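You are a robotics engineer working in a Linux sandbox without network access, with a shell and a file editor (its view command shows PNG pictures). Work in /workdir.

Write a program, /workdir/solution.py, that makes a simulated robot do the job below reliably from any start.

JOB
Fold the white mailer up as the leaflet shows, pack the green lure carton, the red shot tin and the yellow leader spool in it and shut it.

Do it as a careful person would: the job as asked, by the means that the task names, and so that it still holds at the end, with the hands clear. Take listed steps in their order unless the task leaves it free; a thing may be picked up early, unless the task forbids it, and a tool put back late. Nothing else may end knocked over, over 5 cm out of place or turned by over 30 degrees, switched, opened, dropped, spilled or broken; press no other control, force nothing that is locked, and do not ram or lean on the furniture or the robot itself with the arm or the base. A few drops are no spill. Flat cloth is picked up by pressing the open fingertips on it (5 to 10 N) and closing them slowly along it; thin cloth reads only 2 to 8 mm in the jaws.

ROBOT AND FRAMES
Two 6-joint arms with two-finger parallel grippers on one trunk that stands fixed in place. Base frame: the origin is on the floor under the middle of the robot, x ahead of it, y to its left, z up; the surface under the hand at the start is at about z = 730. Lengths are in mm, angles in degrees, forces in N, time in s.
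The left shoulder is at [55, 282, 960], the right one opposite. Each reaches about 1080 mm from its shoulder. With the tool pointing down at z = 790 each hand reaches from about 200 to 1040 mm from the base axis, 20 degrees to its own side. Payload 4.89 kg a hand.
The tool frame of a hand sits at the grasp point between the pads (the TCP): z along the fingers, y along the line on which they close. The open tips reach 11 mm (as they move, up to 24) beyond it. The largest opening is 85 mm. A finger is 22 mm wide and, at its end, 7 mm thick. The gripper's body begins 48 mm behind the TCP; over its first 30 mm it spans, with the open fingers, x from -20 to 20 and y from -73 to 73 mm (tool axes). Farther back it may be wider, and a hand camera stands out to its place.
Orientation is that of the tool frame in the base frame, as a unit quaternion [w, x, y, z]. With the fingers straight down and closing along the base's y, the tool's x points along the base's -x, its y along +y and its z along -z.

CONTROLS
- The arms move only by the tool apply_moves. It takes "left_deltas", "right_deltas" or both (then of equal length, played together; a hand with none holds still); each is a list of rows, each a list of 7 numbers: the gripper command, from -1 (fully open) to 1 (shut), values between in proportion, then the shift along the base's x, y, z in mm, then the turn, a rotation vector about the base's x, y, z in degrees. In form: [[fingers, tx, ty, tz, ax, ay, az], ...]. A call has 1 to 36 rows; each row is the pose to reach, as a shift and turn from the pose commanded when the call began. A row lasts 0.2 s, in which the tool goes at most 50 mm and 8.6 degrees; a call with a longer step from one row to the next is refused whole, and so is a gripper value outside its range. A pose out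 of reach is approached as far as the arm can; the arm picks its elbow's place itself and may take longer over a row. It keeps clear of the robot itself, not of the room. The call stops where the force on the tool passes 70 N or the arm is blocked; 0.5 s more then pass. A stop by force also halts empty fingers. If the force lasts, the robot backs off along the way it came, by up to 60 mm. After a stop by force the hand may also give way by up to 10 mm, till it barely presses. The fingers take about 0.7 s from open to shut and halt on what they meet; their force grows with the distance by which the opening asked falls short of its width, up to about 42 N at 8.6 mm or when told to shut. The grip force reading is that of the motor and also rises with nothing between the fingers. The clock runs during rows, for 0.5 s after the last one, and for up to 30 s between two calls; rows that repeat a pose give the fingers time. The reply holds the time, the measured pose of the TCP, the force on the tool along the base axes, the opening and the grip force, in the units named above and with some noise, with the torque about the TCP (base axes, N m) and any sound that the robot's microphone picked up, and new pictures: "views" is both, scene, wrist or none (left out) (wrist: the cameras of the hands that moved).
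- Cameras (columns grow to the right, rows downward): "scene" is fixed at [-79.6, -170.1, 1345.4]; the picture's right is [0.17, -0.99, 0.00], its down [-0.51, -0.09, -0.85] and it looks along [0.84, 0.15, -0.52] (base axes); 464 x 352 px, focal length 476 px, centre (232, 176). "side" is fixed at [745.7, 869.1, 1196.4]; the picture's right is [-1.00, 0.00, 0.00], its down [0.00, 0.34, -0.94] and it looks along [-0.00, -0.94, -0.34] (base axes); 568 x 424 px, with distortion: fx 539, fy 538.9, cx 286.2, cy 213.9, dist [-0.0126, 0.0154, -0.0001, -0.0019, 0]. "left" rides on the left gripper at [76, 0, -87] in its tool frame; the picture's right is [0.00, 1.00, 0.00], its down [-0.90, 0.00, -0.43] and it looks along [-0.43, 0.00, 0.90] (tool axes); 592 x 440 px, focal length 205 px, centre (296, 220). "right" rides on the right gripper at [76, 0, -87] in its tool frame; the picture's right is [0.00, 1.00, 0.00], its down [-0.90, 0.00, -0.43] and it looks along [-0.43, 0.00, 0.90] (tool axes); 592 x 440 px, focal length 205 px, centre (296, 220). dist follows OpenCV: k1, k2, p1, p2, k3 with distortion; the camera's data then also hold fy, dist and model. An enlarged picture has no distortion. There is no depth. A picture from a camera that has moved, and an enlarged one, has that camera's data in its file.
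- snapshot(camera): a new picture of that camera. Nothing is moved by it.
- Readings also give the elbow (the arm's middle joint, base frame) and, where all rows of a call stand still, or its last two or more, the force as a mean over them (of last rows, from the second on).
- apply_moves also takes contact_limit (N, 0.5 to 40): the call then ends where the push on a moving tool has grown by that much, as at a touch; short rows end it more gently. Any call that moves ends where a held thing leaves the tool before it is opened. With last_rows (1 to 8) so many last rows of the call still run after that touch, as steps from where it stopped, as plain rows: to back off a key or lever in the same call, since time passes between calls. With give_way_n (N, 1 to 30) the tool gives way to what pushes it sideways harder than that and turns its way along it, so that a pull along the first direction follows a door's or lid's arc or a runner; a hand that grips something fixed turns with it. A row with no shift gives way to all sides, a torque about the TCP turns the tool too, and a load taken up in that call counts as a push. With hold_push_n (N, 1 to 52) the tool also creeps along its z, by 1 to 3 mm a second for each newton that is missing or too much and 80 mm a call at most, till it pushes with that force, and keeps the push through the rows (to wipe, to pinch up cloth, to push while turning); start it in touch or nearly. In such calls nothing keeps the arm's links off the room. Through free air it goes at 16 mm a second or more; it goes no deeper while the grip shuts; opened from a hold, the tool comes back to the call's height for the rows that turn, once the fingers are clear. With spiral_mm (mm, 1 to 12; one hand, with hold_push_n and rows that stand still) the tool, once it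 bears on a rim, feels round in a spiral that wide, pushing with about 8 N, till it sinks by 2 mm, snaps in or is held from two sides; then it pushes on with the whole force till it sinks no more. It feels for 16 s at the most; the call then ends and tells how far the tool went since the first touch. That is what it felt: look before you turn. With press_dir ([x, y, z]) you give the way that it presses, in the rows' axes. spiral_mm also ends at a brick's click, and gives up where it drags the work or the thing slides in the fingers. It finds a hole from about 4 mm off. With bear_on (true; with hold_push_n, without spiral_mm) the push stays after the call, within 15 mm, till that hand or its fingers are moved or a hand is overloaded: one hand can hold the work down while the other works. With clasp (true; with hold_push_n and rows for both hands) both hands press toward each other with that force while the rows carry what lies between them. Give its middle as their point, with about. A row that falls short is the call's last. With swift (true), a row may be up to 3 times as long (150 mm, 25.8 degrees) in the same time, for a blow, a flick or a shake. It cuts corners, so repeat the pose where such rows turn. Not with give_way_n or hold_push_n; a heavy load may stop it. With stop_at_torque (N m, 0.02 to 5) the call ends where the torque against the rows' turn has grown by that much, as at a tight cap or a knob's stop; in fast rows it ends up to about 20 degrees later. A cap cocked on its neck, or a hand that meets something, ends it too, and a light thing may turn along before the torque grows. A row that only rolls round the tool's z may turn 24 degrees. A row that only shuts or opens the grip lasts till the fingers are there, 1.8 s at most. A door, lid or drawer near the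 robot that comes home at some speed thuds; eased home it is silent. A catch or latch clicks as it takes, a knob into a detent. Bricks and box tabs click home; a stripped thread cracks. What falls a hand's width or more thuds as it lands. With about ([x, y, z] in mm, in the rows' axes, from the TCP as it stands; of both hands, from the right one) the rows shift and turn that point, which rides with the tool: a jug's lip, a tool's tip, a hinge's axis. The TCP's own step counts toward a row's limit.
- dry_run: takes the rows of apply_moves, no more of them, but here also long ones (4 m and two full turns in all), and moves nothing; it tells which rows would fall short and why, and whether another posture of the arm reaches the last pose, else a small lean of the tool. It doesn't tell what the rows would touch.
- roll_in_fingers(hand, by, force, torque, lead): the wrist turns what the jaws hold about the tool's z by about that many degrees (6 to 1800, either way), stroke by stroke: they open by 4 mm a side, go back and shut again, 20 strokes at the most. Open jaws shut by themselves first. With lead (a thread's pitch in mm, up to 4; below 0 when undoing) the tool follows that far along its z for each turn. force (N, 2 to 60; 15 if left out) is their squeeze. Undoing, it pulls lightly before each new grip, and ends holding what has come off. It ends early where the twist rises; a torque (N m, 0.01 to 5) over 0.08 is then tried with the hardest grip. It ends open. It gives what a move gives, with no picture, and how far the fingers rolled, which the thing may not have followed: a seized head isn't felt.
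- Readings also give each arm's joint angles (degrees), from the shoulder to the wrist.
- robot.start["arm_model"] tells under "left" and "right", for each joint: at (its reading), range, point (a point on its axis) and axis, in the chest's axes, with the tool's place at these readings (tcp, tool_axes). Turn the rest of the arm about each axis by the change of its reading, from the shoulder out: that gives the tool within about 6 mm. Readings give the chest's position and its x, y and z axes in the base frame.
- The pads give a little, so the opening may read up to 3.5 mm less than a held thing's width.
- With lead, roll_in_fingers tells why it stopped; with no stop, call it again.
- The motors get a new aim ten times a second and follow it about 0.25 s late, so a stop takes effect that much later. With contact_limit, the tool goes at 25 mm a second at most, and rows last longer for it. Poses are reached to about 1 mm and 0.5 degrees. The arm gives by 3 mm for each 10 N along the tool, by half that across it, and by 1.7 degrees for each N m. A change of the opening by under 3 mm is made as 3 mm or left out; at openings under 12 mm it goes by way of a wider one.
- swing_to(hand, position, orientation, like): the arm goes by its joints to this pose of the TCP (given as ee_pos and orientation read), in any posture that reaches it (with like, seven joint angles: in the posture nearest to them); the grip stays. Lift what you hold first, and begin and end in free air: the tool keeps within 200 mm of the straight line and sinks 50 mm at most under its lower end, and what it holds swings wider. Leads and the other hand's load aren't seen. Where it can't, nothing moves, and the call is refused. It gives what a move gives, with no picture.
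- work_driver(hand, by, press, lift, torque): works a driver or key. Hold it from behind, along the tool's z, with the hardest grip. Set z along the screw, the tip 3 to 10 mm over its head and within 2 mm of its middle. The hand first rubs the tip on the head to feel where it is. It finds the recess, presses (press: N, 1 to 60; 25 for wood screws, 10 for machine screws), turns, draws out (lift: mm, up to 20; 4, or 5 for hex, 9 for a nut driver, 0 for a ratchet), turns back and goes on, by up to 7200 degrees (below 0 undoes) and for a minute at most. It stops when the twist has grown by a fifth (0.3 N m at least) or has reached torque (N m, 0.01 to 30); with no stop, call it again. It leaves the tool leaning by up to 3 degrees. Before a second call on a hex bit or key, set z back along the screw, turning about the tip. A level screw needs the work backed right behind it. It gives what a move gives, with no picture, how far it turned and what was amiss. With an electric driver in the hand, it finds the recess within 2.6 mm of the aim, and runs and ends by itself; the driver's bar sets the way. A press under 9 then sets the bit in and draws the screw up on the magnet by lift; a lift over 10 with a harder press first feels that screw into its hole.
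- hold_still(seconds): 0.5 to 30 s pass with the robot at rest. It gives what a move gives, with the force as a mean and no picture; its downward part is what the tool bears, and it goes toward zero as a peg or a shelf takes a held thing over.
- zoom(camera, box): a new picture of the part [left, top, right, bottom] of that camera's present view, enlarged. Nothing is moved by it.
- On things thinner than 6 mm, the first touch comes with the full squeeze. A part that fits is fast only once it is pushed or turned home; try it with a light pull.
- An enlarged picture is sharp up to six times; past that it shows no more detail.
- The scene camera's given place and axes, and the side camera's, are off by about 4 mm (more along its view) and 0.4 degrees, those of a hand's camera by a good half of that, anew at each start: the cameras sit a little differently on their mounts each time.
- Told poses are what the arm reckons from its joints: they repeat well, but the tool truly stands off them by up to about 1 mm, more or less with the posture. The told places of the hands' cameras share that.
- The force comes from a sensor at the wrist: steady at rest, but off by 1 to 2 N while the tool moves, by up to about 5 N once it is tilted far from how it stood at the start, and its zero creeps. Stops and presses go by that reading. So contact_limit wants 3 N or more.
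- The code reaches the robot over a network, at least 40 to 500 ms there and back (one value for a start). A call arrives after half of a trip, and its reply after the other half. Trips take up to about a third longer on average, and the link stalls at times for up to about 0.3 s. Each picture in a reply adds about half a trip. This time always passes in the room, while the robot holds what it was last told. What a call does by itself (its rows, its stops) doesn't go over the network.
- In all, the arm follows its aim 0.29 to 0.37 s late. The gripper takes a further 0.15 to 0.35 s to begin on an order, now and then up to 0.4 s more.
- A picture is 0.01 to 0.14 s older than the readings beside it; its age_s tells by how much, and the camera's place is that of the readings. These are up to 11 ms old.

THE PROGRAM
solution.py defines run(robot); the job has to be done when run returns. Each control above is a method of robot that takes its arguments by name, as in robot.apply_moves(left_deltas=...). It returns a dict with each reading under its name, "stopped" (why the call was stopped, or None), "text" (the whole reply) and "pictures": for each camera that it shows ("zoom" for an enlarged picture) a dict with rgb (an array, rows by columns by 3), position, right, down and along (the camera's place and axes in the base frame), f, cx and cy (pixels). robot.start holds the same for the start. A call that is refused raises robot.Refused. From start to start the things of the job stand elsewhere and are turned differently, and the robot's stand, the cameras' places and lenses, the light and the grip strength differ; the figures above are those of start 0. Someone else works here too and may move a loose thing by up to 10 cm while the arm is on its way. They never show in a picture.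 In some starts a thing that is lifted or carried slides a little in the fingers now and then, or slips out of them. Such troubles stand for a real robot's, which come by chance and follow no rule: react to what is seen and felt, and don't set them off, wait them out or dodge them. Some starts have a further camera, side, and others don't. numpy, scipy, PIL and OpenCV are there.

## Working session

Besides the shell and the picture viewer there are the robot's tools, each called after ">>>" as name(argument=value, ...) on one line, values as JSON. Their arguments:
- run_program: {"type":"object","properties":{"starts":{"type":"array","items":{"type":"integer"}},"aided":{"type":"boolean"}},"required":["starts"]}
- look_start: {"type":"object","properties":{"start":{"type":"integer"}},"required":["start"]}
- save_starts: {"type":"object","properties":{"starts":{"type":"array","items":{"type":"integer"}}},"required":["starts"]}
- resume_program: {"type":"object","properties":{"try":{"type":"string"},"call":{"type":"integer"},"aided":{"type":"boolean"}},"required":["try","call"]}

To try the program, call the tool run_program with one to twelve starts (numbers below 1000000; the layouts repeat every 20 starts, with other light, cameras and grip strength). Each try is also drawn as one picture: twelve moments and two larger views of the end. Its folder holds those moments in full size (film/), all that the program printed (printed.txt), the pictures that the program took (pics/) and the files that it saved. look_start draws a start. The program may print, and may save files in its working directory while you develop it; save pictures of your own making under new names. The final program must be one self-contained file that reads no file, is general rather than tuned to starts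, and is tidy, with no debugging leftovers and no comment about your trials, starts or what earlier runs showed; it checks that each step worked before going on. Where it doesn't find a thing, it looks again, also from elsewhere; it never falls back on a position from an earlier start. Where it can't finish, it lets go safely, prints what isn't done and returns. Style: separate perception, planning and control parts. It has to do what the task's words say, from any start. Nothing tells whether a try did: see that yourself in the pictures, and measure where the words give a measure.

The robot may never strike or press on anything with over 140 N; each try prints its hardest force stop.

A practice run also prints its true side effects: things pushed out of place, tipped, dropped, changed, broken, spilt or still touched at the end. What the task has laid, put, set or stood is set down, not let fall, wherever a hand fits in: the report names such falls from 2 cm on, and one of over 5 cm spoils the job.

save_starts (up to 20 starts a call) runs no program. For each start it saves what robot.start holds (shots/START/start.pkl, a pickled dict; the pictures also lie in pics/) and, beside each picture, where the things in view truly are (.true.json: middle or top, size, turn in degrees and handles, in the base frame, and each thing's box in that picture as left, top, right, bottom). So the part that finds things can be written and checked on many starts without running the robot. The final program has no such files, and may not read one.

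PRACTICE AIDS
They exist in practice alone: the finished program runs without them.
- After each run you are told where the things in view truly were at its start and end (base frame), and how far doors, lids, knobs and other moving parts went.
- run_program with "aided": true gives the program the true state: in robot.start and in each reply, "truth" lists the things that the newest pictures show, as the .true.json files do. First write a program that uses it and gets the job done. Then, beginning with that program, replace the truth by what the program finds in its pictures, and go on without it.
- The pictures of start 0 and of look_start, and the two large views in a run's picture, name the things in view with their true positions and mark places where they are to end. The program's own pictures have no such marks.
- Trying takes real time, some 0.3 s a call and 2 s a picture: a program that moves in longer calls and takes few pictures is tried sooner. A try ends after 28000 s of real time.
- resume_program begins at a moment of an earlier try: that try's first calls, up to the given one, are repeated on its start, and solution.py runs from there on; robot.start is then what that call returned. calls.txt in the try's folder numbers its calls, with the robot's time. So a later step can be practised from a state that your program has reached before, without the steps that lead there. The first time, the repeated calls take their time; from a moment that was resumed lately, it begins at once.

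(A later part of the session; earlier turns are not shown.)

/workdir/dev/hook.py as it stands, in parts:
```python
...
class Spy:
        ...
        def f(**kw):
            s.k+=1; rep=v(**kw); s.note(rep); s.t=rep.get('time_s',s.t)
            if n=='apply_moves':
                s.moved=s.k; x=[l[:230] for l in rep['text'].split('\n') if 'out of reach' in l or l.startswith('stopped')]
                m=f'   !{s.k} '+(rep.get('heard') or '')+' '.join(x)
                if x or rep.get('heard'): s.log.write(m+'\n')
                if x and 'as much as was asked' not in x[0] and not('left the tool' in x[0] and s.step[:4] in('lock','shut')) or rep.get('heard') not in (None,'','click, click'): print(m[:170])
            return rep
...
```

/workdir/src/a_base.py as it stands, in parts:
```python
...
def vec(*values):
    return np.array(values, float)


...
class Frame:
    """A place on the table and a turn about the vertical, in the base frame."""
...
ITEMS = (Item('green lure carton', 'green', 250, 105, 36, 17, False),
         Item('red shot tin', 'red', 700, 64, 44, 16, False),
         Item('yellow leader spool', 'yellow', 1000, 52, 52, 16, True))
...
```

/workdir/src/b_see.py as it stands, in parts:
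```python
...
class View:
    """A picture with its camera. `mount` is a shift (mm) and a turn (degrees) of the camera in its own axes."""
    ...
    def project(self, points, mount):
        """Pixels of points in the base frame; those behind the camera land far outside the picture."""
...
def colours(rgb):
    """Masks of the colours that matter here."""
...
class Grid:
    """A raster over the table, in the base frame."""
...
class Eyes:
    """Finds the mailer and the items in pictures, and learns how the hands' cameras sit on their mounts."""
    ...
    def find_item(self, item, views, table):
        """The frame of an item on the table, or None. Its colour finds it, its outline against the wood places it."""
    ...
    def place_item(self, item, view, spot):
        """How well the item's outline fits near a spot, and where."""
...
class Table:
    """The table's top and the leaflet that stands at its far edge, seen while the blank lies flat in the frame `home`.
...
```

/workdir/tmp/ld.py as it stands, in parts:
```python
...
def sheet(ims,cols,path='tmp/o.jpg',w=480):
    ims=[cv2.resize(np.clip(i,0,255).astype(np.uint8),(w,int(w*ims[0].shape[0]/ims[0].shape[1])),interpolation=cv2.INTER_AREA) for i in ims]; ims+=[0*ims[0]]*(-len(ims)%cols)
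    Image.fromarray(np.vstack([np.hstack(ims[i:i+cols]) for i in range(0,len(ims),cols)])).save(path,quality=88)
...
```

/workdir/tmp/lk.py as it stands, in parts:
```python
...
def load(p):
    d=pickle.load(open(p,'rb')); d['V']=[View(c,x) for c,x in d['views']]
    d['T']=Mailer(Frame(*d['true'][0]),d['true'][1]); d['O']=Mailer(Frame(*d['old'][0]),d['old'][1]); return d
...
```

```bash
cd /workdir; cat src/c_plan.py src/d_choose.py
```

```text
# ======================================================================================================================
# Planning: the hands' paths, in the mailer's frame. Paths for a side are laid out on the right and mirrored.
# ======================================================================================================================

TIP, WRIST = 24.0, 266.0        # from the shut fingertips back to the TCP and to the wrist
RIGHTWARD, BACKWARD, LEFTWARD, FORWARD = 0, 90, 180, -90
LID_HINGE = vec(0, 58.6, RIM)
SET_ROWS = 11                   # rows for which a crease is held over-folded


class Way(namedtuple('Way', 'tip axes width', defaults=(0,))):
    """A pose of a hand and the opening of its jaws."""

    def moved(self, *offset):
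        return self._replace(tip=self.tip + vec(*offset))

    def drawn_back(self, distance):
        return self.moved(*(-distance * self.axes[:, 2]))

    def opened(self, width):
        return self._replace(width=width)

    def turned(self, turn, about):
        return Way(about + turn @ (self.tip - about), turn @ self.axes, self.width)

    def tcp(self):
        return self.tip - TIP * self.axes[:, 2]

    def in_base(self, frame):
        return Way(frame.to_base(self.tip), frame.axes @ self.axes, self.width)

    def out_of_base(self, frame):
        return Way(frame.from_base(self.tip), frame.axes.T @ self.axes, self.width)

    def on(self, side):
        flip = vec(side, 1, 1)
        return Way(self.tip * flip, flip[:, None] * self.axes * vec(1, side, 1), self.width)


def on(side, path):
    return [way.on(side) for way in path]


def over_and_back(fold, back_to):
    """A fold, held while the crease takes its set, and the same way back as far as one of its poses."""
    return fold + fold[-1:] * SET_ROWS + fold[back_to:-1][::-1]


def upright(camera, lean_x=0, lean_y=0):
    """Tool axes with the fingers down and the camera toward a heading, then the body leaning toward +x and +y."""
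    axes = np.column_stack([heading(camera), np.cross(-Z, heading(camera)), -Z])
    lean = np.hypot(lean_x, lean_y)
    return rot(vec(-lean_y, lean_x, 0), lean) @ axes if lean else axes


def at(x, y, z, camera, lean_x=0, lean_y=0, width=0):
    return Way(vec(x, y, z), upright(camera, lean_x, lean_y), width)


def shortfall(width):
    """How far the fingertips stay behind the shut ones at this opening."""
    return 56.75 - np.sqrt(57.15 ** 2 - (width / 2 - 5.6) ** 2)


def pad_at(point, axes, width, toward):
    """The pose that puts the inner edge of the open fingertip that lies toward a direction on a point."""
    return Way(point + axes[:, 2] * shortfall(width) - axes[:, 1] * np.sign(axes[:, 1] @ toward) * width / 2, axes, width)


def along_panel(outward, angle, up=Z):
    """For a panel folded by an angle: the way out from its crease, and the normal of its outer face."""
    c, s = cos_sin(angle)
    return c * outward + s * up, s * outward - c * up


def on_face(hinge, outward, radius, angle, off=MID):
    out, normal = along_panel(outward, angle)
    return hinge + radius * out + off * normal


FINGERS = np.array([(a * (11 if back <= 40 else 19.5), b * np.interp(back, (7, 7.01, 40, 48, 80), (6.5, 13, 13, 30, 60)), -back)
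                    for back in (*range(101), 7.01) for a in (-1, 1) for b in (-1, 1)])


def touching(hinge, out, normal, radius, axes, length, depth=100, gap=MID):
    """The pose in which the first `depth` mm of the shut fingers touch a panel, their tips `radius` from its crease."""
    points = FINGERS[-FINGERS[:, 2] <= depth] @ axes.T
    points = points[radius + points @ out <= length]
    return Way(hinge + radius * out + normal * (gap + np.max(-points @ normal)), axes)


SURVEY = ({LEFT: at(-150, -10, 180, LEFTWARD, width=85), RIGHT: at(110, 50, 170, RIGHTWARD, width=85)},
          {LEFT: at(-130, -20, 150, FORWARD, width=85), RIGHT: at(110, 30, 150, FORWARD, width=85)})
OVER = {LEFT: at(-150, -50, 170, -135, width=85), RIGHT: at(180, 40, 170, RIGHTWARD, width=85)}


# ---- Front and back wall ---------------------------------------------------------------------------------------------

FRONT_GRIP = at(-30, -HY, 30, LEFTWARD, -15)
DRAG = at(0, 45, 9, RIGHTWARD)
PRESS_FLOOR = at(-8, 40, 9, RIGHTWARD, 26, 24)
PRESS_BACK = at(60, 106, 10, RIGHTWARD, 28, 22)
BACK_OVERFOLD = 164


def leaned(grip, angle):
    """The hand that pinches the front wall, with the wall leaning outward by an angle."""
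    return grip.turned(rot(X, angle), vec(0, -HY, MID))


def front_grasp(angle):
    """The left hand takes the front wall that stands at an angle, and sets it upright."""
    grip = leaned(FRONT_GRIP, 90 - angle)
    upward = [leaned(FRONT_GRIP, lean) for lean in np.linspace(90 - angle, 0, 6)]
    return [grip.drawn_back(60).opened(36)] * 2 + [grip.opened(36)] + [grip] * 4 + upward


def front_lift():
    """A pad drags the front wall's edge up by friction; the jaws then straddle the wall. Gives the four legs."""
    hinge, axes = vec(*FRONT_GRIP.tip[:2], MID), upright(LEFTWARD, 0, -5)
    edge = hinge - vec(0, WALL, MID)

    def pad(point, axes=axes):
        return pad_at(point, axes, 60, -Y)

    def peel(angle):
        preload = np.interp(angle, (20, 90), (12, 7.5))
        return pad(on_face(hinge, -Y, WALL - preload, angle, 0) - Z * (MID + 2.5) * cos_sin(angle)[0])

    approach = [pad(edge + vec(0, -6, 90)), pad(edge + vec(0, -6, 6))]
    catch = [pad(edge + vec(0, -5, -2.5)), pad(edge + vec(0, -2, -2.5))] + [peel(a) for a in (0, 0, 0, 3, 6, 10, 15, 22)]
    swing = [peel(a) for a in (32, 45, 58, 70, 80, 90)]
    straddle = [pad(on_face(hinge, -Y, r, a) - drop * Z) for r, a, drop in
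                ((63, 70, 0), (68, 50, 0), (76, 36, 0), (76, 22, 0), (63, 42, 12))]
    straddle += [pad(on_face(hinge, -Y, WALL, 62) - 20 * Z, FRONT_GRIP.axes), FRONT_GRIP.opened(60)]
    return approach, catch, swing, straddle + [FRONT_GRIP] * 4


def floor_swing(grip, angle, lean):
    """The left hand with the floor swung up about the back crease; at the top the hand leans forward by `lean`."""
    c, s = cos_sin(angle)
    return leaned(grip, lean * angle / 98).moved(0, 2 * HY * (1 - c), 2 * HY * s)


def on_back(radius, angle, off, lean):
    """The right hand's fingertips on the back wall's outer face."""
    return Way(on_face(vec(25, HY, MID), Y, radius, angle, off), upright(RIGHTWARD, 0, lean))


def back_fold(start):
    """The right hand lifts the lid from `start` degrees and over-folds the back wall. Gives the four legs."""
    hinge, length = vec(35, HY, MID), WALL + LID + TUCK

    def under_edge(angle, lean, beyond=0):
        axes = upright(RIGHTWARD, 0, lean)
        finger = 26 * axes[:, 2] + 11 * np.sign(axes[1, 1]) * axes[:, 1]
        return Way(on_face(hinge, Y, length - 3 + beyond, angle, 0) + finger, axes)

    first = under_edge(start - 8, 0, 14)
    approach = [first.moved(100, 0, 50), first.moved(60, 0, 0), first]
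    lift = [under_edge(a, lean) for a, lean in ((start - 4, 0), (46, 0), (56, 8), (66, 18)) if a >= start - 4]
    lift += [touching(hinge, *along_panel(Y, a), r, upright(RIGHTWARD, 0, lean), length)
             for r, a, lean in ((170, 72, 30), (130, 80, 38), (85, 88, 42), (52, 94, 42))]
    over = [on_back(*k) for k in ((55, 115, 6, 42), (56, 130, 5, 40), (56, 142, 4, 36), (56, 152, 4, 34),
                                  (56, BACK_OVERFOLD, 4, 34))]
    release = [on_back(*k) for k in ((56, 140, 4, 38), (55, 120, 6, 44), (52, 100, 8, 50), (46, 80, 14, 58))]
    return approach, lift, over, release + [at(110, 110, 30, RIGHTWARD, 20, 54), at(165, 110, 35, -15, 26, 30)]


# ---- Ears and side walls ---------------------------------------------------------------------------------------------

def ear_way(end, angle, radius, height, camera, lean_x, lean_y, gap=MID):
    """Shut fingers on the back (end 1) or front (end -1) ear, folded by an angle."""
    hinge = vec(EAR_X, end * HY + 0.1 * height * (end > 0), height)
    way = touching(hinge, *along_panel(X, angle, -end * Y), radius, upright(camera, lean_x, lean_y), 51, 54 - height, gap)
    return Way(vec(*way.tip[:2], height), way.axes)


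def back_ear(side):
    fold = [ear_way(1, *k) for k in (
        (-44, 46, 32, -30, 32, -16, 6), (-20, 46, 30, -30, 30, -18), (0, 46, 26, -30, 30, -18),
        (30, 44, 20, -40, 26, -16), (60, 42, 16, -55, 20, -14),
        (90, 40, 12, -70, 12, -12), (120, 38, 10, -85, 6, -12), (145, 38, 10, -90, 4, -12), (172, 38, 10, -90, 4, -12))]
    leave = [at(112, 12, 14, FORWARD, 8, -5), at(122, 0, 75, FORWARD, 5)]
    approach = [fold[0].moved(60, -15, 55)] * 3 + [fold[0].moved(50, 4, 14), fold[0].moved(25, 4, 6)]
    return on(side, approach + over_and_back(fold, 5) + leave)


def front_ear(side):
    fold = [ear_way(-1, *k) for k in (
        (-12, 40, 28, -90, 5, 0, 6), (0, 40, 26, -90, 5, 0), (30, 40, 22, -90, 5, 0), (60, 40, 20, -90, 5, 0),
        (90, 38, 18, -90, 5, 0), (120, 36, 16, -90, 5, 4), (145, 36, 16, -90, 5, 10), (168, 36, 16, -90, 5, 12))]
    leave = [at(115, -20, 22, FORWARD, 5)] + [at(150, -30, 110, FORWARD, 5, -5)] * 2
    return on(side, [fold[0].moved(0, 0, 47)] + over_and_back(fold, 4) + leave)


def holding_side(side):
    return at(EAR_X, 0, 30, FORWARD).on(side)


def side_raise(side, grip):
    """The other hand tips the mailer so that the fingers get under the flat side flap, which they raise and bend over.

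    Gives the legs as pairs of paths, for the working and the holding hand.
    """
    if side == RIGHT:
        pivot, axis, tip = vec(0, HY, MID), -X, 33

        def holder(share):
            front = vec(0, -HY, MID)
            return grip.moved(*(pivot + rot(axis, tip * share) @ (front - pivot) - front))
    else:
        pivot, axis, tip = vec(-HX, 0, 0), -Y, 10

        def holder(share):
            return grip.on(LEFT).turned(rot(axis, tip * share), pivot).on(LEFT)

    hinge = vec(HX, 0, MID)

    def under_edge(share, angle, radius=103):
        axes = upright(FORWARD, 0, -38)
        edge = pivot + rot(axis, tip * share) @ (on_face(hinge - 52 * Y, X, radius, angle) - pivot)
        return Way(edge + 22 * axes[:, 2] + 11 * axes[:, 0] + 10 * X, axes)

    def on_flap(angle, lean, y, radius=108):
        return touching(hinge + y * Y, *along_panel(X, angle), radius, upright(FORWARD, 0, -lean), 130, 30)

    def bend(angle, lean, y, radius=42):
        c, s = cos_sin(angle / 2)
        crease = vec(HX - STRIP * s, y, RIM + STRIP * c)
        return touching(crease, *along_panel(X, 90 + angle), radius, upright(FORWARD, 0, -lean), 61, 30)

    start = under_edge(1, 0)
    enter = [Way(vec(190, -70, 130), start.axes), start.moved(0, -35, 10), start.moved(0, -35, -9), start.moved(0, 0, -9)]
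    stages = ((0.94, 3), (0.76, 12), (0.52, 24), (0.24, 37), (0, 50))
    over = [under_edge(0, 64, 112), on_flap(78, 36, -38, 102), on_flap(92, 30, -30),
            bend(25, 24, -22), bend(45, 16, -14), bend(62, 8, -6), bend(78, 0, 0, 40)]
    return ((on(side, enter), [holder(0), holder(1)]),
            (on(side, [under_edge(*k) for k in stages]), [holder(share) for share, _ in stages]),
            (on(side, over), [holder(0)]))


def side_roll(side, height):
    """The jaws open over the bent flap, roll it in, and squeeze it against the ears. Gives the two legs."""
    def jaws(x, z, lean=0, width=None, squeeze=0):
        c, s = cos_sin(lean)
        width = width or (95 - x + min(37, 66 - z) * s) / c
        return pad_at(vec(x, 0, z), upright(FORWARD, -lean), width, -X).opened(width - squeeze)

    roll = [jaws(49, height, 0, width) for width in (8, 16, 24, 32, 40, 48, 56, 62, 66, 66)]
    roll += [jaws(*k) for k in ((50, 56, 0, 66), (50, 55, 0, 60), (50, 54, 0, 53), (50, 52), (51, 45, 3), (52, 38, 6),
                                (56, 32, 10), *[(61, 27, 10)] * 3, (67, 25, 10), *[(72, 25, 10)] * 3)]
    squeeze = [jaws(77, 26, 9, squeeze=3)] * 4 + [jaws(81, 27, 5, squeeze=6)] * 4
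    return on(side, roll), on(side, squeeze)


def side_seat(side, height):
    """The jaws close lightly on the rolled wall and slide down it, which drags its tabs into their slots."""
    grip = holding_side(side).moved(0, 0, height - 30).opened(7.5)
    return [grip] * 4 + [grip.moved(0, 0, -depth) for depth in (4, 8, 12, 15, 18, 20, 20, 20)]


def side_flatten(side):
    """The jaws let go of the side wall and the shut fingertips press its top level."""
    top = holding_side(side).moved(0, 0, 50)
    press = [top.moved(0, 0, -depth) for depth in (0, 0, 12, 19, 25, 25, 25)]
    return [top.moved(0, 0, -58).opened(20)] * 3 + [top.opened(20)] + press + [top.moved(0, 0, 5)]


def side_grasp(side):
    grip = holding_side(side)
    return [grip.moved(0, 0, 55).opened(30)] * 3 + [grip.opened(30)] + [grip] * 4


def slide(way, dx, dy, turn):
    """A hand goes along as the mailer is slid over the table, lifted just enough to run freely."""
    shares = np.linspace(0, 1, int(max(np.hypot(dx, dy) / 25, abs(turn) / 6)) + 2)
    path = [way.turned(rot(Z, turn * share), 0 * Z).moved(dx * share, dy * share, 4) for share in shares]
    return path + [path[-1].moved(0, 0, -4)] * 2


# ---- Items -----------------------------------------------------------------------------------------------------------

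Grasp = namedtuple('Grasp', 'way span effort')
CARRY_LOW, CARRY_HIGH = 32, 88


def item_grasps(item):
    """Ways to take an item, in its own frame: the pose with the jaws open, the width they meet, how awkward it is."""
    grasps = []
    for camera in range(0, 360, 20 if item.is_round else 90):
        span = item.length if camera % 180 else item.width
        if span > 70:
            continue
        for lean, tilt, play in product((0, -8, 8, -16, 16, -24, 24, -32), (0, -8, 8), (26, 14)):
            axes = rot(Z, camera) @ upright(RIGHTWARD, lean, tilt)
            lowest = 11 * cos_sin(abs(lean))[1] + (span + play) / 2 * cos_sin(abs(tilt))[1]
            way = Way(vec(0, 0, 4 + lowest) + axes[:, 2] * shortfall(span), axes, min(span + play, 85))
            effort = 0.25 * abs(lean) + 2.5 * abs(tilt) + 0.4 * (26 - play) + 0.2 * (span - item.width)
            grasps.append(Grasp(way, span, effort))
    return grasps


def in_mailer(grasp, turn, height):
    """The pose that holds the item in the mailer's middle, its foot at a height."""
    return grasp.way.turned(rot(Z, turn), 0 * Z).moved(0, 0, height).opened(grasp.span - 9)


# ---- Lid: its angle is taken from the shut lid, a tuck's from the lid's plane ------------------------------------------

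TOWARD_LID = at(160, 60, 260, RIGHTWARD, 12, 15, 60)
TOWARD_TUCK = at(150, -30, 230, RIGHTWARD, 20, -12, 40)
BESIDE_LID = at(165, -10, 190, -45, width=85)
BEFORE_LID = at(-40, -70, 250, LEFTWARD, width=85)


def lid_turn(lid):
    return rot(X, 90 - lid)


def on_lid(lid, x, inward, radius):
    return LID_HINGE + lid_turn(lid) @ vec(x, -inward, radius)


def holding_tuck(side, lid, tuck=0, press=0):
    """A hand pinching the tuck flap from beyond its edge, pressing the lid toward its hinge by `press` mm."""
    turn = lid_turn(lid - tuck)
    return Way(on_lid(lid, 45, 0, LID - press) + turn @ (36 * Z), turn @ upright(RIGHTWARD, 20)).on(side)


def tuck_grasp(side, lid, width, tuck=0):
    grip = holding_tuck(side, lid, tuck)
    return [grip.moved(*(lid_turn(lid - tuck) @ (47 * Z))).opened(width)] * 2 + [grip.opened(width)] + [grip] * 4


def wing_fold(side, lid, start=0):
    """Gives the legs toward a wing that stands at `start` degrees, through its over-fold and away."""
    turn = lid_turn(lid)

    def push(angle, radius, lean_x, lean_y, gap=MID):
        out, normal = along_panel(turn @ X, angle, turn @ -Y)
        return touching(on_lid(lid, LID_X, 0, 62), out, normal, radius, turn @ upright(FORWARD, lean_x, -lean_y), 53, 28, gap)

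    fold = [push(*k) for k in ((min(start - 12, -24), 42, 20, 0, 5), (0, 42, 20, 0), (30, 42, 20, 5), (60, 42, 20, 12),
                               (90, 40, 18, 20), (120, 40, 15, 28), (150, 40, 12, 34), (176, 40, 12, 36))]
    approach = [at(160, 20, 230, FORWARD, 8), fold[0].moved(*(turn @ vec(40, 0, 60)))]
    leave = [push(65, 50, 20, 12, 6), Way(on_lid(lid, 150, 50, 130), fold[3].axes)]
    return on(side, approach), on(side, over_and_back(fold, 4)), on(side, leave)


BACKSTOP = [at(185, 40, 190, RIGHTWARD, 0, 0, 70), at(150, 130, 80, BACKWARD, 0, 42, 70),
            at(0, 110, 60, BACKWARD, 0, 42, 70), at(0, 64, 36, BACKWARD, 0, 42, 70)]
BACKSTOP_PLAY = 3               # how far the mailer slides before its back wall bears on the backstop


def tuck_fold():
    """The left hand twists the tuck flap in, brings the lid forward and lets go. Gives the two legs."""
    twist = [holding_tuck(LEFT, lid, tuck, 2) for lid, tuck in ((80, 12), (84, 30), (90, 48), (97, 66), (104, 84))]
    twist += [holding_tuck(LEFT, 110, 103, 2)] * 6
    back = [holding_tuck(LEFT, *k) for k in ((100, 92), (85, 76), (70, 62), (58, 52), (58, 52), (70, 56), (80, 56))]
    free = back[-1].opened(30)
    return twist, back + [free] * 3 + [free.moved(*(lid_turn(80 - 56) @ (44 * Z)))]


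def astride(lid, tuck):
    """Open jaws astride the tuck's crease, one fingertip on the lid and one on the tuck flap."""
    on_top, on_tuck = on_lid(lid, 0, -MID, LID - 26), on_lid(lid, 0, 0, LID) + lid_turn(lid - tuck) @ vec(0, MID, 32)
    width, across = np.linalg.norm(on_top - on_tuck), unit(on_top - on_tuck)
    if across[2] < 0:
        return pad_at(on_tuck, upright(LEFTWARD), min(width, 38), -Y)
    return pad_at(on_tuck, np.column_stack([-X, across, np.cross(-X, across)]), width, -Y)


def lid_shut(lid, tuck):
    """The left hand steers the tuck flap in behind the front wall and presses the lid down. Gives the three legs."""
    first = astride(lid, tuck)
    steer = [astride(*k) for k in ((74, 75), (65, 92), (55, 108), *[(45, 118)] * 4, (35, 120), *[(24, 116)] * 3)
             if k[0] < lid]
    press = [pad_at(on_lid(angle, 0, -MID, LID - 26), upright(LEFTWARD, 0, -lean), width, Y) for angle, lean, width in
             ((22, 20, 48), (16, 10, 54), (8, 5, 54), (0, 0, 54), *[(-2, 0, 54)] * 4)]
    return [first._replace(tip=BEFORE_LID.tip), first.moved(0, 0, 30), first], steer, press


# ---- Where to work: reach and room -------------------------------------------------------------------------------------

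def hand_balls(way):
    """Balls (middle, radius) that make up a hand: the fingers, their knuckles, the body, the camera, the wrist."""
    half = way.width / 2
    parts = [(0, s * y, back + shortfall(way.width) * (back < 50), radius) for s in (-1, 1) for y, back, radius in
             ((half + 2, 8, 9), (half + 4, 30, 13), (22 + half / 2, 58, 18), (40 + half / 4, 80, 21))]
    parts += [(0, 0, 125, 44), (0, 0, 190, 46), (72, 0, 122, 34), (0, 0, WRIST, 62)]
    return [(*(way.tip + way.axes @ (x, y, -back)), radius) for x, y, back, radius in parts]


class Planner:
    """Rates paths by reach and by the room round them, and so chooses where the mailer is to stand."""

    NEAREST, FARTHEST = 294, 890        # the wrist's range from the axis of its arm
    ARM_OFFSET = 134                    # how far the wrist lies beside the plane of its arm
    ASKEW = 30                          # how far the mailer may stand turned against the table

    def __init__(self, start):
        chest = np.array(start['chest position'])
        self.shoulders = {side: chest + start['arm_model'][NAME[side]]['point'][0] for side in NAME}
        self.table, self.items = None, {}

    def strain(self, side, wrists):
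        """By how much the worst of these wrist places is out of easy reach."""
        arm = wrists - self.shoulders[side]
        excess = np.maximum(self.NEAREST - np.linalg.norm(arm[..., :2], axis=-1), np.linalg.norm(arm, axis=-1) - self.FARTHEST)
        return np.maximum(excess.max(-1), 0)

    def within_reach(self, side, way, frame):
        """A pose in free air, shifted toward or away from the arm until it is in easy reach."""
        arm = frame.to_base(way.drawn_back(WRIST).tip) - self.shoulders[side]
        out = np.linalg.norm(arm[:2])
        wanted = np.clip(out, self.NEAREST, np.sqrt(self.FARTHEST ** 2 - arm[2] ** 2))
        return way.moved(*(vec(*arm[:2], 0) * (wanted / out - 1)) @ frame.axes)

    def rolls(self, side, path, place):
        """The wrist's roll along a path, and the heading that the camera has in the middle of the roll's range."""
        wrists = np.array([way.drawn_back(WRIST).tip for way in path])
        cameras = place(wrists + np.cross([way.axes[:, 1] for way in path], -Z)) - place(wrists)
        home = (self.shoulders[side] - place(wrists))[..., :2]
        aside = np.degrees(np.arcsin(np.minimum(self.ARM_OFFSET / np.linalg.norm(home, axis=-1), 1)))
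        middle = bearing(home) - side * aside
        return wrap(bearing(cameras) - middle), middle

    def unwound(self, side, start, path, frame):
        """The path with a pose put in wherever the short way round would wind the wrist past its end."""
        rolls, middles = self.rolls(side, [start, *path], frame.to_base)
        ways = []
        for last, way, turn in zip([start, *path], path, np.diff(rolls) + wrap(np.diff(middles))):
            if abs(turn) > 150:
                ways.append(Way((last.tip + way.tip) / 2, rot(Z, turn / 2) @ last.axes, way.width))
            ways.append(way)
        return ways

    def from_items(self, points):
        gaps = [np.full(points.shape[:-1], np.inf)]
        for item, frame in self.items.items():
            x, y, z = np.moveaxis(abs(frame.from_base(points)), -1, 0)
            across = [np.hypot(x, y) - item.width / 2] if item.is_round else [x - item.length / 2, y - item.width / 2]
            gaps.append(box_distance(*across, z - item.height))
        return np.min(gaps, 0)

    def hand_cost(self, side, path, place):
        """The cost of a path that `place` takes to the base frame, in one or several ways."""
        balls = np.array([ball for way in path for ball in hand_balls(way)])
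        middles, radii = place(balls[:, :3]), balls[:, 3]
        trunk = box_distance(middles[..., 0] - 162, middles[..., 2] - TABLE - 100)
        return (3 * self.strain(side, place(np.array([way.drawn_back(WRIST).tip for way in path])))
                + 2 * overlap(self.table.from_leaflet(middles) - radii, 12)
                + 2 * overlap(self.from_items(middles) - radii, 8) + 3 * overlap(trunk - radii, 10)
                + 0.5 * overlap(self.table.before_far_edge(middles) - radii, 0)
                + 2 * overlap(175 - abs(self.rolls(side, path, place)[0]), 18))

    def card_cost(self, states, place):
        card = place(np.vstack([card_points(angles) for angles in states]))
        floor = place(np.insert(PANELS['floor'].outline, 2, 0, 1))
        return (1.5 * overlap(self.from_items(card), 6) + overlap(self.table.from_leaflet(card), 8)
                + 3 * overlap(self.table.inside(floor), 12))

    def cost(self, frames, paths, states):
        def place(points):
            return np.array([frame.to_base(points) for frame in frames])

        return self.card_cost(states, place) + sum(self.hand_cost(side, path, place) for side, path in paths.items())

    def best_stand(self, mailer, paths, states, may_turn=True):
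        """The shift and turn by which the mailer is best slid for these paths and these sets of crease angles."""
        paths = {side: list({way.tip.tobytes(): way for way in path}.values()) for side, path in paths.items()}
        best = np.zeros(3)
        for steps, count in ((vec(36, 36, 16), 3), (vec(14, 14, 6), 2), (vec(6, 6, 3), 1)):
            moves = best + steps * (1, 1, may_turn) * (np.indices((2 * count + 1,) * 3).reshape(3, -1).T - count)
            halfway = [mailer.frame.moved(*move / 2) for move in moves]
            costs = (self.cost([mailer.frame.moved(*move) for move in moves], paths, states)
                     + self.cost(halfway, {}, [mailer.angles]) / 2
                     + 0.05 * np.hypot(*moves.T[:2]) + 0.15 * abs(moves[:, 2]) + 3 * moves.any(1)
                     + np.maximum(abs(wrap(mailer.frame.yaw + moves[:, 2] - self.table.frame.yaw)) - self.ASKEW, 0))
            best = moves[costs.argmin()]
        return best

    def best_grasp(self, item, place, mailer, height):
        """The grasp of an item that lies at `place`, and its turn in the mailer, for the left hand."""
        def cost(grasp, turn):
            take, put = grasp.way.in_base(place), in_mailer(grasp, turn, height).opened(grasp.span + 6)
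            rolls, _ = self.rolls(LEFT, [take, put.in_base(mailer.frame)], np.asarray)
            balls = np.array(hand_balls(take.out_of_base(mailer.frame)) + hand_balls(put))
            return (self.hand_cost(LEFT, [take, take.moved(0, 0, CARRY_LOW)], np.asarray) + grasp.effort
                    + 3 * self.strain(LEFT, mailer.frame.to_base(put.drawn_back(WRIST).tip)[None])
                    + 2 * overlap(from_tray(balls[:, :3]) - balls[:, 3], 0)
                    + 2 * overlap(175 - abs(rolls), 20) + 0.04 * abs(rolls[0] - rolls[1]))

        return min(product(item_grasps(item), (0, 180)), key=lambda choice: cost(*choice))


def from_tray(points):
    """Distance from the walls of the folded mailer and from its lid, which leans back."""
    x, y, z = abs(points[:, 0]), points[:, 1], points[:, 2]
    walls = np.maximum(box_distance(x - 96, abs(y) - 58, z - 66), -box_distance(x - 84, abs(y) - 54))
    _, inward, radius = ((points - LID_HINGE) @ lid_turn(120)).T
    return np.minimum(walls, box_distance(x - 135, abs(inward) - 2, abs(radius - 83) - 83))


def overlap(gaps, margin):
    return np.maximum(margin - gaps.min(-1), 0)
```

```bash
cd /workdir; ls runs/050_start21; ls runs/050_start21/pics | tail -60 | tr '\n' ' '; sed -n '/--- 12/,$p' runs/050_start21/moves.txt | cut -c1-190 | head -40
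```

```text
calls.txt
film
film.png
look026.pkl
look029.pkl
look042.pkl
look048.pkl
look061.pkl
look066.pkl
look073.pkl
look083.pkl
look087.pkl
look091.pkl
look102.pkl
look119.pkl
moves.txt
pics
printed.txt
solution.py
states.pkl
tray.txt
141_left.json 141_left.png 143_left.json 143_left.png 149_left.json 149_left.png 150_right.json 150_right.png 155_left.json 155_left.png 156_right.json 156_right.png 157_right.json 157_right.png 159_left.json 159_left.png 162_left.json 162_left.png 165_left.json 165_left.png 167_left.json 167_left.png 170_left.json 170_left.png 173_left.json 173_left.png 176_left.json 176_left.png 178_left.json 178_left.png 180_scene.json 180_scene.png 181_left.json 181_left.png 182_right.json 182_right.png 185_right.json 185_right.png 187_left.json 187_left.png 189_left.json 189_left.png 193_left.json 193_left.png 195_left.json 195_left.png 198_left.json 198_left.png 200_left.json 200_left.png 204_left.json 204_left.png 206_left.json 206_left.png 208_scene.json 208_scene.png 209_left.json 209_left.png 210_right.json 210_right.png --- 12 packing the yellow leader spool
127 t261.4 l*[-499.9  -34.2  109.8] e[ 0.3 -0.2 -0.2] F[ 1.2 -0.2  0.3] w84.8 | r [179.2  40.  169.8] e[-0.1 -0.3 -0.2] F[ 0.7  0.4 -0.3] w85.1
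129 t265.9 l*[-498.5  -48.    37.2] e[ 0.3 -0.1  0. ] F[0.2 0.7 0.3] w78.1 | r [179.4  40.1 169.8] e[ 0.1 -0.2 -0.2] F[ 0.6  0.3 -1. ] w85.1
131 t267.4 l*[-498.8  -48.1   91.3] e[ 0.1 -0.2 -0.9] F[ 0.2  0.5 -0.4] w78.1 | r [179.2  40.2 169.7] e[-0.1 -0.2 -0.3] F[ 0.1  0.3 -1.6] w85.1
132 t270.3 l*[-498.4  -38.8  109.6] e[ 0.  -1.1 -0.4] F[ 0.7 -0.1 -0.1] w84.8 | r [179.3  40.2 169.8] e[ 0.  -0.2 -0.2] F[ 0.5  0.1 -1.4] w85.1
134 t274.8 l*[-499.9  -47.8   37. ] e[ 0.2 -0.5 -0.2] F[0.  0.2 0. ] w78.1 | r [179.4  40.1 169.8] e[ 0.1 -0.2 -0.2] F[ 0.8  0.1 -1.1] w85.1
136 t276.3 l*[-499.6  -48.3   91.8] e[ 0.5 -1.  -0.4] F[0.1 0.7 0.5] w78.1 | r [179.2  40.2 169.7] e[-0.1 -0.2 -0.3] F[ 0.8  0.1 -1.1] w85.1
137 t279.2 l*[-499.3  -37.9  110.4] e[ 0.3 -0.9  0.4] F[0.6 0.1 0.1] w84.8 | r [179.3  40.2 169.8] e[ 0.  -0.2 -0.2] F[ 1.   0.2 -0.7] w85.1
139 t283.7 l*[-498.4  -48.3   37.3] e[ 0.2 -0.7  0.1] F[0.5 0.1 0.3] w78.1 | r [179.4  40.1 169.8] e[ 0.1 -0.2 -0.2] F[ 1.   0.2 -0.7] w85.1
141 t285.3 l*[-498.4  -48.    92.4] e[ 0.3 -0.4  0.2] F[0.5 0.8 0.1] w78.1 | r [179.3  40.1 169.8] e[-0.  -0.3 -0.2] F[ 0.7 -0.1 -0.8] w85.1
142 t288.1 l*[-497.9  -37.9  110.1] e[ 0.3 -0.5  0.1] F[ 0.7 -0.1  0.3] w84.8 | r [179.4  40.1 169.8] e[ 0.1 -0.2 -0.2] F[ 0.9  0.2 -0.5] w85.1
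144 t292.6 l*[-499.5  -47.4   36.6] e[ 0.3 -0.5 -0.6] F[0.3 0.8 0. ] w78.1 | r [179.4  40.1 169.8] e[ 0.1 -0.2 -0.2] F[ 1.3 -0.1 -0.8] w85.1
146 t294.2 l*[-499.4  -47.5   91.4] e[ 0.5 -0.7 -0.8] F[0.9 0.6 0. ] w78.1 | r [179.2  40.2 169.7] e[-0.1 -0.2 -0.3] F[ 1.   0.2 -1.6] w85.1
153 t303.8 l*[-499.7  -36.6  109.9] e[-0.3  0.  -0.1] F[ 0.8 -0.4 -0.2] w84.8 | r [179.4  39.9 214.6] e[-0.1 -0.   0. ] F[ 0.8  0.1 -1. ] w85.1
155 t308.3 l*[-500.7  -46.6   36.4] e[-0.5  0.3 -0.8] F[0.2 0.7 0.4] w78.1 | r [179.4  40.  214.6] e[-0.1  0.1  0. ] F[ 0.7  0.5 -1.1] w85.1
157 t309.9 l*[-500.5  -46.5   91.6] e[-0.3  0.4 -0.6] F[0.1 1.4 0.3] w78.1 | r [179.3  40.  214.6] e[-0.2  0.   0. ] F[ 0.4 -0.2 -1.4] w85.1
158 t312.7 l*[-499.9  -36.8  109.4] e[-0.2 -0.1 -0.6] F[ 0.7 -0.6  0.1] w84.8 | r [179.4  39.9 214.6] e[-0.1 -0.   0. ] F[ 0.3  0.4 -1.4] w85.1
160 t317.1 l*[-499.   -47.5   36.8] e[ 0.1 -0.3 -0.4] F[ 0.1  0.6 -0.3] w78.1 | r [179.5  39.9 214.7] e[0.  0.  0.1] F[ 1.  -0.4 -1.6] w85.1
162 t318.8 l*[-498.9  -47.1   91.9] e[ 0.2  0.1 -0.3] F[0.  1.  0.2] w78.1 | r [179.5  39.9 214.7] e[0.  0.  0.1] F[ 1.   0.1 -1.5] w85.1
163 t321.6 l*[-499.3  -37.4  109.6] e[-0.6 -0.4 -0.4] F[ 0.9 -0.3 -0.6] w84.8 | r [179.4  39.9 214.7] e[-0.1 -0.   0.1] F[ 1.3  0.  -1.5] w85.1
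165 t326.1 l*[-499.2  -48.2   36.6] e[-0.5  0.1 -0.6] F[0.2 1.  0. ] w78.1 | r [179.6  40.  214.6] e[0.1 0.1 0. ] F[ 1.   0.2 -1.5] w85.1
167 t327.8 l*[-498.8  -48.2   92.3] e[-0.2  0.1  0.1] F[0.2 0.6 0.2] w78.1 | r [179.5  39.9 214.7] e[0.  0.  0.1] F[ 0.9  0.  -1.3] w85.1
168 t330.6 l*[-498.8  -38.   109.8] e[-0.6  0.1 -0.2] F[ 0.6  0.4 -0.2] w84.8 | r [179.4  39.9 214.6] e[-0.1 -0.   0. ] F[ 0.9 -0.8 -1.2] w85.1
170 t335.0 l*[-499.2  -46.5   36.4] e[ 0.4  0.6 -0.8] F[-0.2  0.7  0.5] w78.1 | r [179.5  40.1 214.6] e[-0.   0.1  0. ] F[ 1.2  0.1 -1.6] w85.1
172 t336.6 l*[-499.4  -46.8   91.1] e[ 0.2  0.4 -1.1] F[0.  0.2 0.2] w78.1 | r [179.3  40.  214.6] e[-0.2  0.   0. ] F[ 1.2  0.2 -1.8] w85.1
```

```bash
cd /workdir; python3 -c "
from PIL import Image
a=[Image.open(f'runs/050_start21/pics/{n}.png').convert('RGB') for n in ('159_left','162_left')]
o=Image.new('RGB',(1184,440)); o.paste(a[0],(0,0)); o.paste(a[1],(592,0)); o.save('tmp/o.jpg',quality=88)"; cat tmp/ld.py; cat runs/050_start21/pics/162_left.json; sed -n 125,135p runs/050_start21/calls.txt | cut -c1-120
```

```text
import sys,pickle,time,glob; sys.path.insert(0,'tmp'); import common
from PIL import Image
for f in sorted(glob.glob('src/*.py')): exec(compile(open(f).read(),f,'exec'))
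np.set_printoptions(precision=1,suppress=True,linewidth=220)
def true_frame(things):
    P=[];B=[]
    for t in things:
        n=t['name']
        if n=='white mailer': P.append((0,0)); B.append(t['centre'][:2])
        elif 'pivot' in t and 'mailer' in n:
            loc={'lid':(0,119.4),'tuck flap':(0,229),'back wall':(0,HY),'front wall':(0,-HY),'right outer wall':(HX,0),'left outer wall':(-HX,0),'right wall top':(156.3,0),'left wall top':(-156.3,0),'right inner wall':(163,0),'left inner wall':(-163,0)}.get(n[13:])
            if loc: P.append(loc); B.append(t['pivot'][:2])
    P=np.array(P,float);B=np.array(B,float);a=P-P.mean(0);b=B-B.mean(0)
    th=np.degrees(np.arctan2((a[:,0]*b[:,1]-a[:,1]*b[:,0]).sum(),(a*b).sum()))
    return Frame(*(B.mean(0)-rot(Z,th)[:2,:2]@P.mean(0)),th)
def survey(i):
    d=pickle.load(open(f'runs/042_start{i}/survey.pkl','rb'))
    V={('start',k):View(k,p) for k,p in d['start']['pictures'].items()}
    V.update({(t,c):View(c,p) for t,c,p in d['views']})
    th={t['name']:t for t in d['truth']+d['truth2']+common.all_truth(i)}
    return V,true_frame(th.values()),th
def sheet(ims,cols,path='tmp/o.jpg',w=480):
    ims=[cv2.resize(np.clip(i,0,255).astype(np.uint8),(w,int(w*ims[0].shape[0]/ims[0].shape[1])),interpolation=cv2.INTER_AREA) for i in ims]; ims+=[0*ims[0]]*(-len(ims)%cols)
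    Image.fromarray(np.vstack([np.hstack(ims[i:i+cols]) for i in range(0,len(ims),cols)])).save(path,quality=88)
S8=(0,4,5,7,9,12,13,16)
{"position": [976.9, 358.8, 888.3], "right": [0.8658, -0.5003, 0.0084], "down": [-0.4791, -0.824, 0.3023], "along": [-0.1443, -0.2657, -0.9532], "f": 205.2, "cx": 296.0, "cy": 220.0, "age_s": 0.037}125 257.4 s snapshot
126 257.7 s snapshot
127 261.4 s apply_moves
128 261.6 s snapshot
129 265.9 s apply_moves
130 266.1 s snapshot
131 267.4 s apply_moves
132 270.3 s apply_moves
133 270.5 s snapshot
134 274.8 s apply_moves
135 275.0 s snapshot
```

View /workdir/tmp/o.jpg

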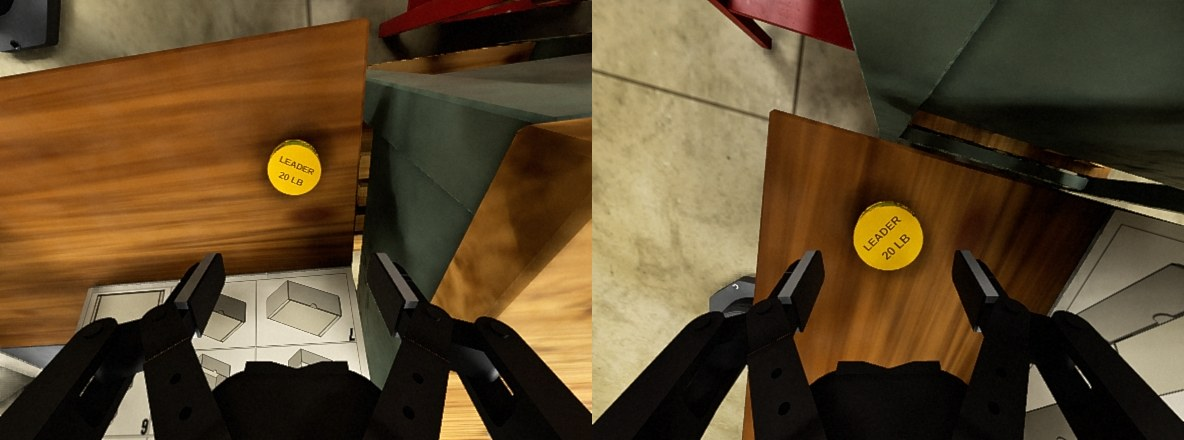

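```bash
cd /workdir; cat > tmp/t7.py <<'E'
exec(open('tmp/ld.py').read())
import json,zlib,base64
def state(run,step):
    return pickle.loads(zlib.decompress(base64.b64decode(pickle.load(open(f'runs/{run}/states.pkl','rb'))[step]['state'])))
def table(d):
    t=Table.__new__(Table); x=d['table']; t.frame=Frame(*x['frame']); t.low,t.high,t.leaflet=x['low'],x['high'],x['leaflet']; t.grid=Grid(x['glow'],x['glow']+1400,4); return t
def pic(run,n):
    j=json.load(open(f'runs/{run}/pics/{n}.json')); j['rgb']=np.array(Image.open(f'runs/{run}/pics/{n}.png').convert('RGB')); return View(n.split('_')[1],j)
if __name__=='__main__':
  d=state('050_start21',12); E=Eyes(); E.mounts=d['mounts']; T=table(d); print(T.low,T.high,T.leaflet,d['items'],d['frame'])
  for n in ('159_left','162_left'):
    v=pic('050_start21',n); f=E.find_item(ITEMS[2],[v],T); print(n,f and (f.x,f.y), E.place_item(ITEMS[2],v,vec(948,307))[0])
  px=v.project(vec(948,307,746)[None],np.zeros(6))[0].astype(int); print(px, v.rgb[px[1]-25:px[1]+26:10,px[0]-20])
  print(v.rgb[px[1]-60:px[1]+61:20,px[0]-50])
  m=colours(v.rgb); sheet([v.rgb,np.dstack([m['yellow'],m['wood'],m['white']])*255.],2,w=592)
E
python3 tmp/t7.py
```

```text
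[-610.9 -135.8] [217.8 330.9] (np.float64(-596.7981233214463), np.float64(-189.5046173579948), np.float64(138.59292911256313)) {'yellow leader spool': (np.float64(951.3500709161), np.float64(304.49449184999287), 0)} (np.float64(585.0411436580038), np.float64(-38.898744357795096), np.float64(218.1223362025843))
159_left (np.float64(947.6895092555384), np.float64(306.3552977107987)) 0.8040220737457275
162_left None 0.0
[295 237] [[174. 129.   3.]
 [207. 155.   0.]
 [210. 159.   2.]
 [208. 162.  16.]
 [217. 169.   5.]
 [222. 176.  20.]]
[[ 85.  42.   7.]
 [ 83.  43.   8.]
 [ 85.  47.  14.]
 [ 80.  42.   6.]
 [102.  57.  16.]
 [ 95.  51.  12.]
 [ 92.  49.  11.]]
```

View /workdir/tmp/o.jpg

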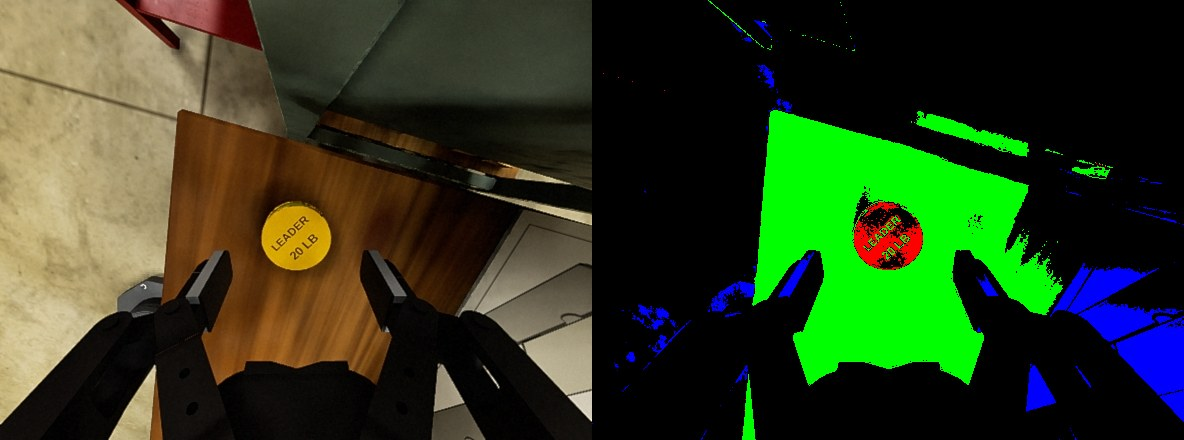

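```bash
cd /workdir; ls -d runs/04[2-9]* runs/05* | tr '\n' ' '; ls shots | tr '\n' ' '; cat tmp/common.py | head -30; python3 - <<'E'
import pickle
d=pickle.load(open('/workdir/runs/050_start21/look091.pkl','rb'))
for n,t in d['things'].items():
    if 'mailer' not in n: print(n,t)
E
```

```text
runs/042_start0 runs/042_start12 runs/042_start13 runs/042_start16 runs/042_start4 runs/042_start5 runs/042_start7 runs/042_start9 runs/043_start0 runs/043_start12 runs/043_start4 runs/043_start6 runs/044_start0 runs/044_start12 runs/044_start4 runs/044_start6 runs/045_start6 runs/046_start6 runs/047_start0 runs/047_start11 runs/047_start18 runs/047_start6 runs/048_start18 runs/049_start0 runs/049_start15 runs/049_start18 runs/049_start3 runs/050_start21 runs/050_start22 runs/050_start25 runs/050_start27 runs/050_start28 runs/050_start29 runs/050_start30 runs/050_start38 0 1 10 11 12 13 14 15 16 17 18 19 2 3 4 5 6 7 8 9 import pickle, json, numpy as np, cv2
from PIL import Image
def load_pic(path):
    c=json.load(open(path.replace('.png','.json')))
    c={k:(np.array(v) if isinstance(v,list) else v) for k,v in c.items()}
    c['rgb']=np.array(Image.open(path).convert('RGB'))
    return c
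def project(c,P):
    d=P-c['position']
    z=d@c['along']; x=d@c['right']/z; y=d@c['down']/z
    if 'dist' in c:
        k1,k2,p1,p2,k3=c['dist']; r2=x*x+y*y; g=1+k1*r2+k2*r2*r2+k3*r2**3
        x,y=x*g+2*p1*x*y+p2*(r2+2*x*x), y*g+p1*(r2+2*y*y)+2*p2*x*y
    u=c['cx']+c['f']*x; v=c['cy']+c.get('fy',c['f'])*y
    u=np.where(z>1,u,-1e4)
    return u,v
def frame_from_truth(things):
    loc={'white mailer':(0,0),'white mailer lid':(0,174.5),'white mailer back wall':(0,88.3),'white mailer front wall':(0,-88.3),'white mailer tuck flap':(0,257.5),'white mailer right outer wall':(125,0),'white mailer left outer wall':(-125,0),'white mailer right inner wall':(194.5,0),'white mailer left inner wall':(-194.5,0),'white mailer right wall top':(160,0),'white mailer left wall top':(-160,0)}
    d={t['name']:t for t in things}
    A=np.array([loc[n] for n in loc if n in d]);B=np.array([d[n]['centre'][:2] for n in loc if n in d])
    a=A-A.mean(0);b=B-B.mean(0)
    th=np.arctan2((a[:,0]*b[:,1]-a[:,1]*b[:,0]).sum(),(a*b).sum())
    R=np.array([[np.cos(th),-np.sin(th)],[np.sin(th),np.cos(th)]])
    return B.mean(0)-R@A.mean(0),th
def ortho(c,o,th,x0,x1,y0,y1,z,s):
    xs=x0+(np.arange(int((x1-x0)*s))+.5)/s; ys=y1-(np.arange(int((y1-y0)*s))+.5)/s
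    X,Y=np.meshgrid(xs,ys)
    P=np.stack([o[0]+X*np.cos(th)-Y*np.sin(th),o[1]+X*np.sin(th)+Y*np.cos(th),np.full_like(X,z)],-1)
    u,v=project(c,P)
    return cv2.remap(c['rgb'],(u-.5).astype(np.float32),(v-.5).astype(np.float32),cv2.INTER_LINEAR)
green lure carton {'name': 'green lure carton', 'centre': [795.0, 124.0, 738.0], 'size': [105.0, 36.0, 17.0], 'yaw': -48.0, 'tilt': 0, 'foot_top_z': [730.0, 747.0]}
red shot tin {'name': 'red shot tin', 'centre': [840.0, 220.0, 738.0], 'size': [64.0, 44.0, 16.0], 'yaw': -64.0, 'tilt': 0, 'foot_top_z': [730.0, 746.0]}
yellow leader spool {'name': 'yellow leader spool', 'centre': [948.0, 307.0, 738.0], 'size': [52.0, 52.0, 16.0], 'yaw': 15.0, 'tilt': 0, 'foot_top_z': [730.0, 746.0]}
```

>>> save_starts(starts=[100,101,102,103,104,105,106,107,108,109,110,111,112,113,114,115,116,117,118,119])

```text
shots/100: start.pkl, pics/000_scene.true.json, pics/000_right.true.json, pics/000_left.true.json, pics/000_side.true.json
shots/101: start.pkl, pics/000_scene.true.json, pics/000_right.true.json, pics/000_left.true.json, pics/000_side.true.json
shots/102: start.pkl, pics/000_scene.true.json, pics/000_right.true.json, pics/000_left.true.json, pics/000_side.true.json
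shots/103: start.pkl, pics/000_scene.true.json, pics/000_right.true.json, pics/000_left.true.json, pics/000_side.true.json
shots/104: start.pkl, pics/000_scene.true.json, pics/000_right.true.json, pics/000_left.true.json, pics/000_side.true.json
shots/105: start.pkl, pics/000_scene.true.json, pics/000_right.true.json, pics/000_left.true.json, pics/000_side.true.json
shots/106: start.pkl, pics/000_scene.true.json, pics/000_right.true.json, pics/000_left.true.json, pics/000_side.true.json
shots/107: start.pkl, pics/000_scene.true.json, pics/000_right.true.json, pics/000_left.true.json, pics/000_side.true.json
shots/108: start.pkl, pics/000_scene.true.json, pics/000_right.true.json, pics/000_left.true.json, pics/000_side.true.json
shots/109: start.pkl, pics/000_scene.true.json, pics/000_right.true.json, pics/000_left.true.json, pics/000_side.true.json
shots/110: start.pkl, pics/000_scene.true.json, pics/000_right.true.json, pics/000_left.true.json, pics/000_side.true.json
shots/111: start.pkl, pics/000_scene.true.json, pics/000_right.true.json, pics/000_left.true.json, pics/000_side.true.json
shots/112: start.pkl, pics/000_scene.true.json, pics/000_right.true.json, pics/000_left.true.json, pics/000_side.true.json
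shots/113: start.pkl, pics/000_scene.true.json, pics/000_right.true.json, pics/000_left.true.json, pics/000_side.true.json
shots/114: start.pkl, pics/000_scene.true.json, pics/000_right.true.json, pics/000_left.true.json, pics/000_side.true.json
shots/115: start.pkl, pics/000_scene.true.json, pics/000_right.true.json, pics/000_left.true.json, pics/000_side.true.json
shots/116: start.pkl, pics/000_scene.true.json, pics/000_right.true.json, pics/000_left.true.json, pics/000_side.true.json
shots/117: start.pkl, pics/000_scene.true.json, pics/000_right.true.json, pics/000_left.true.json, pics/000_side.true.json
shots/118: start.pkl, pics/000_scene.true.json, pics/000_right.true.json, pics/000_left.true.json, pics/000_side.true.json
shots/119: start.pkl, pics/000_scene.true.json, pics/000_right.true.json, pics/000_left.true.json, pics/000_side.true.json
```

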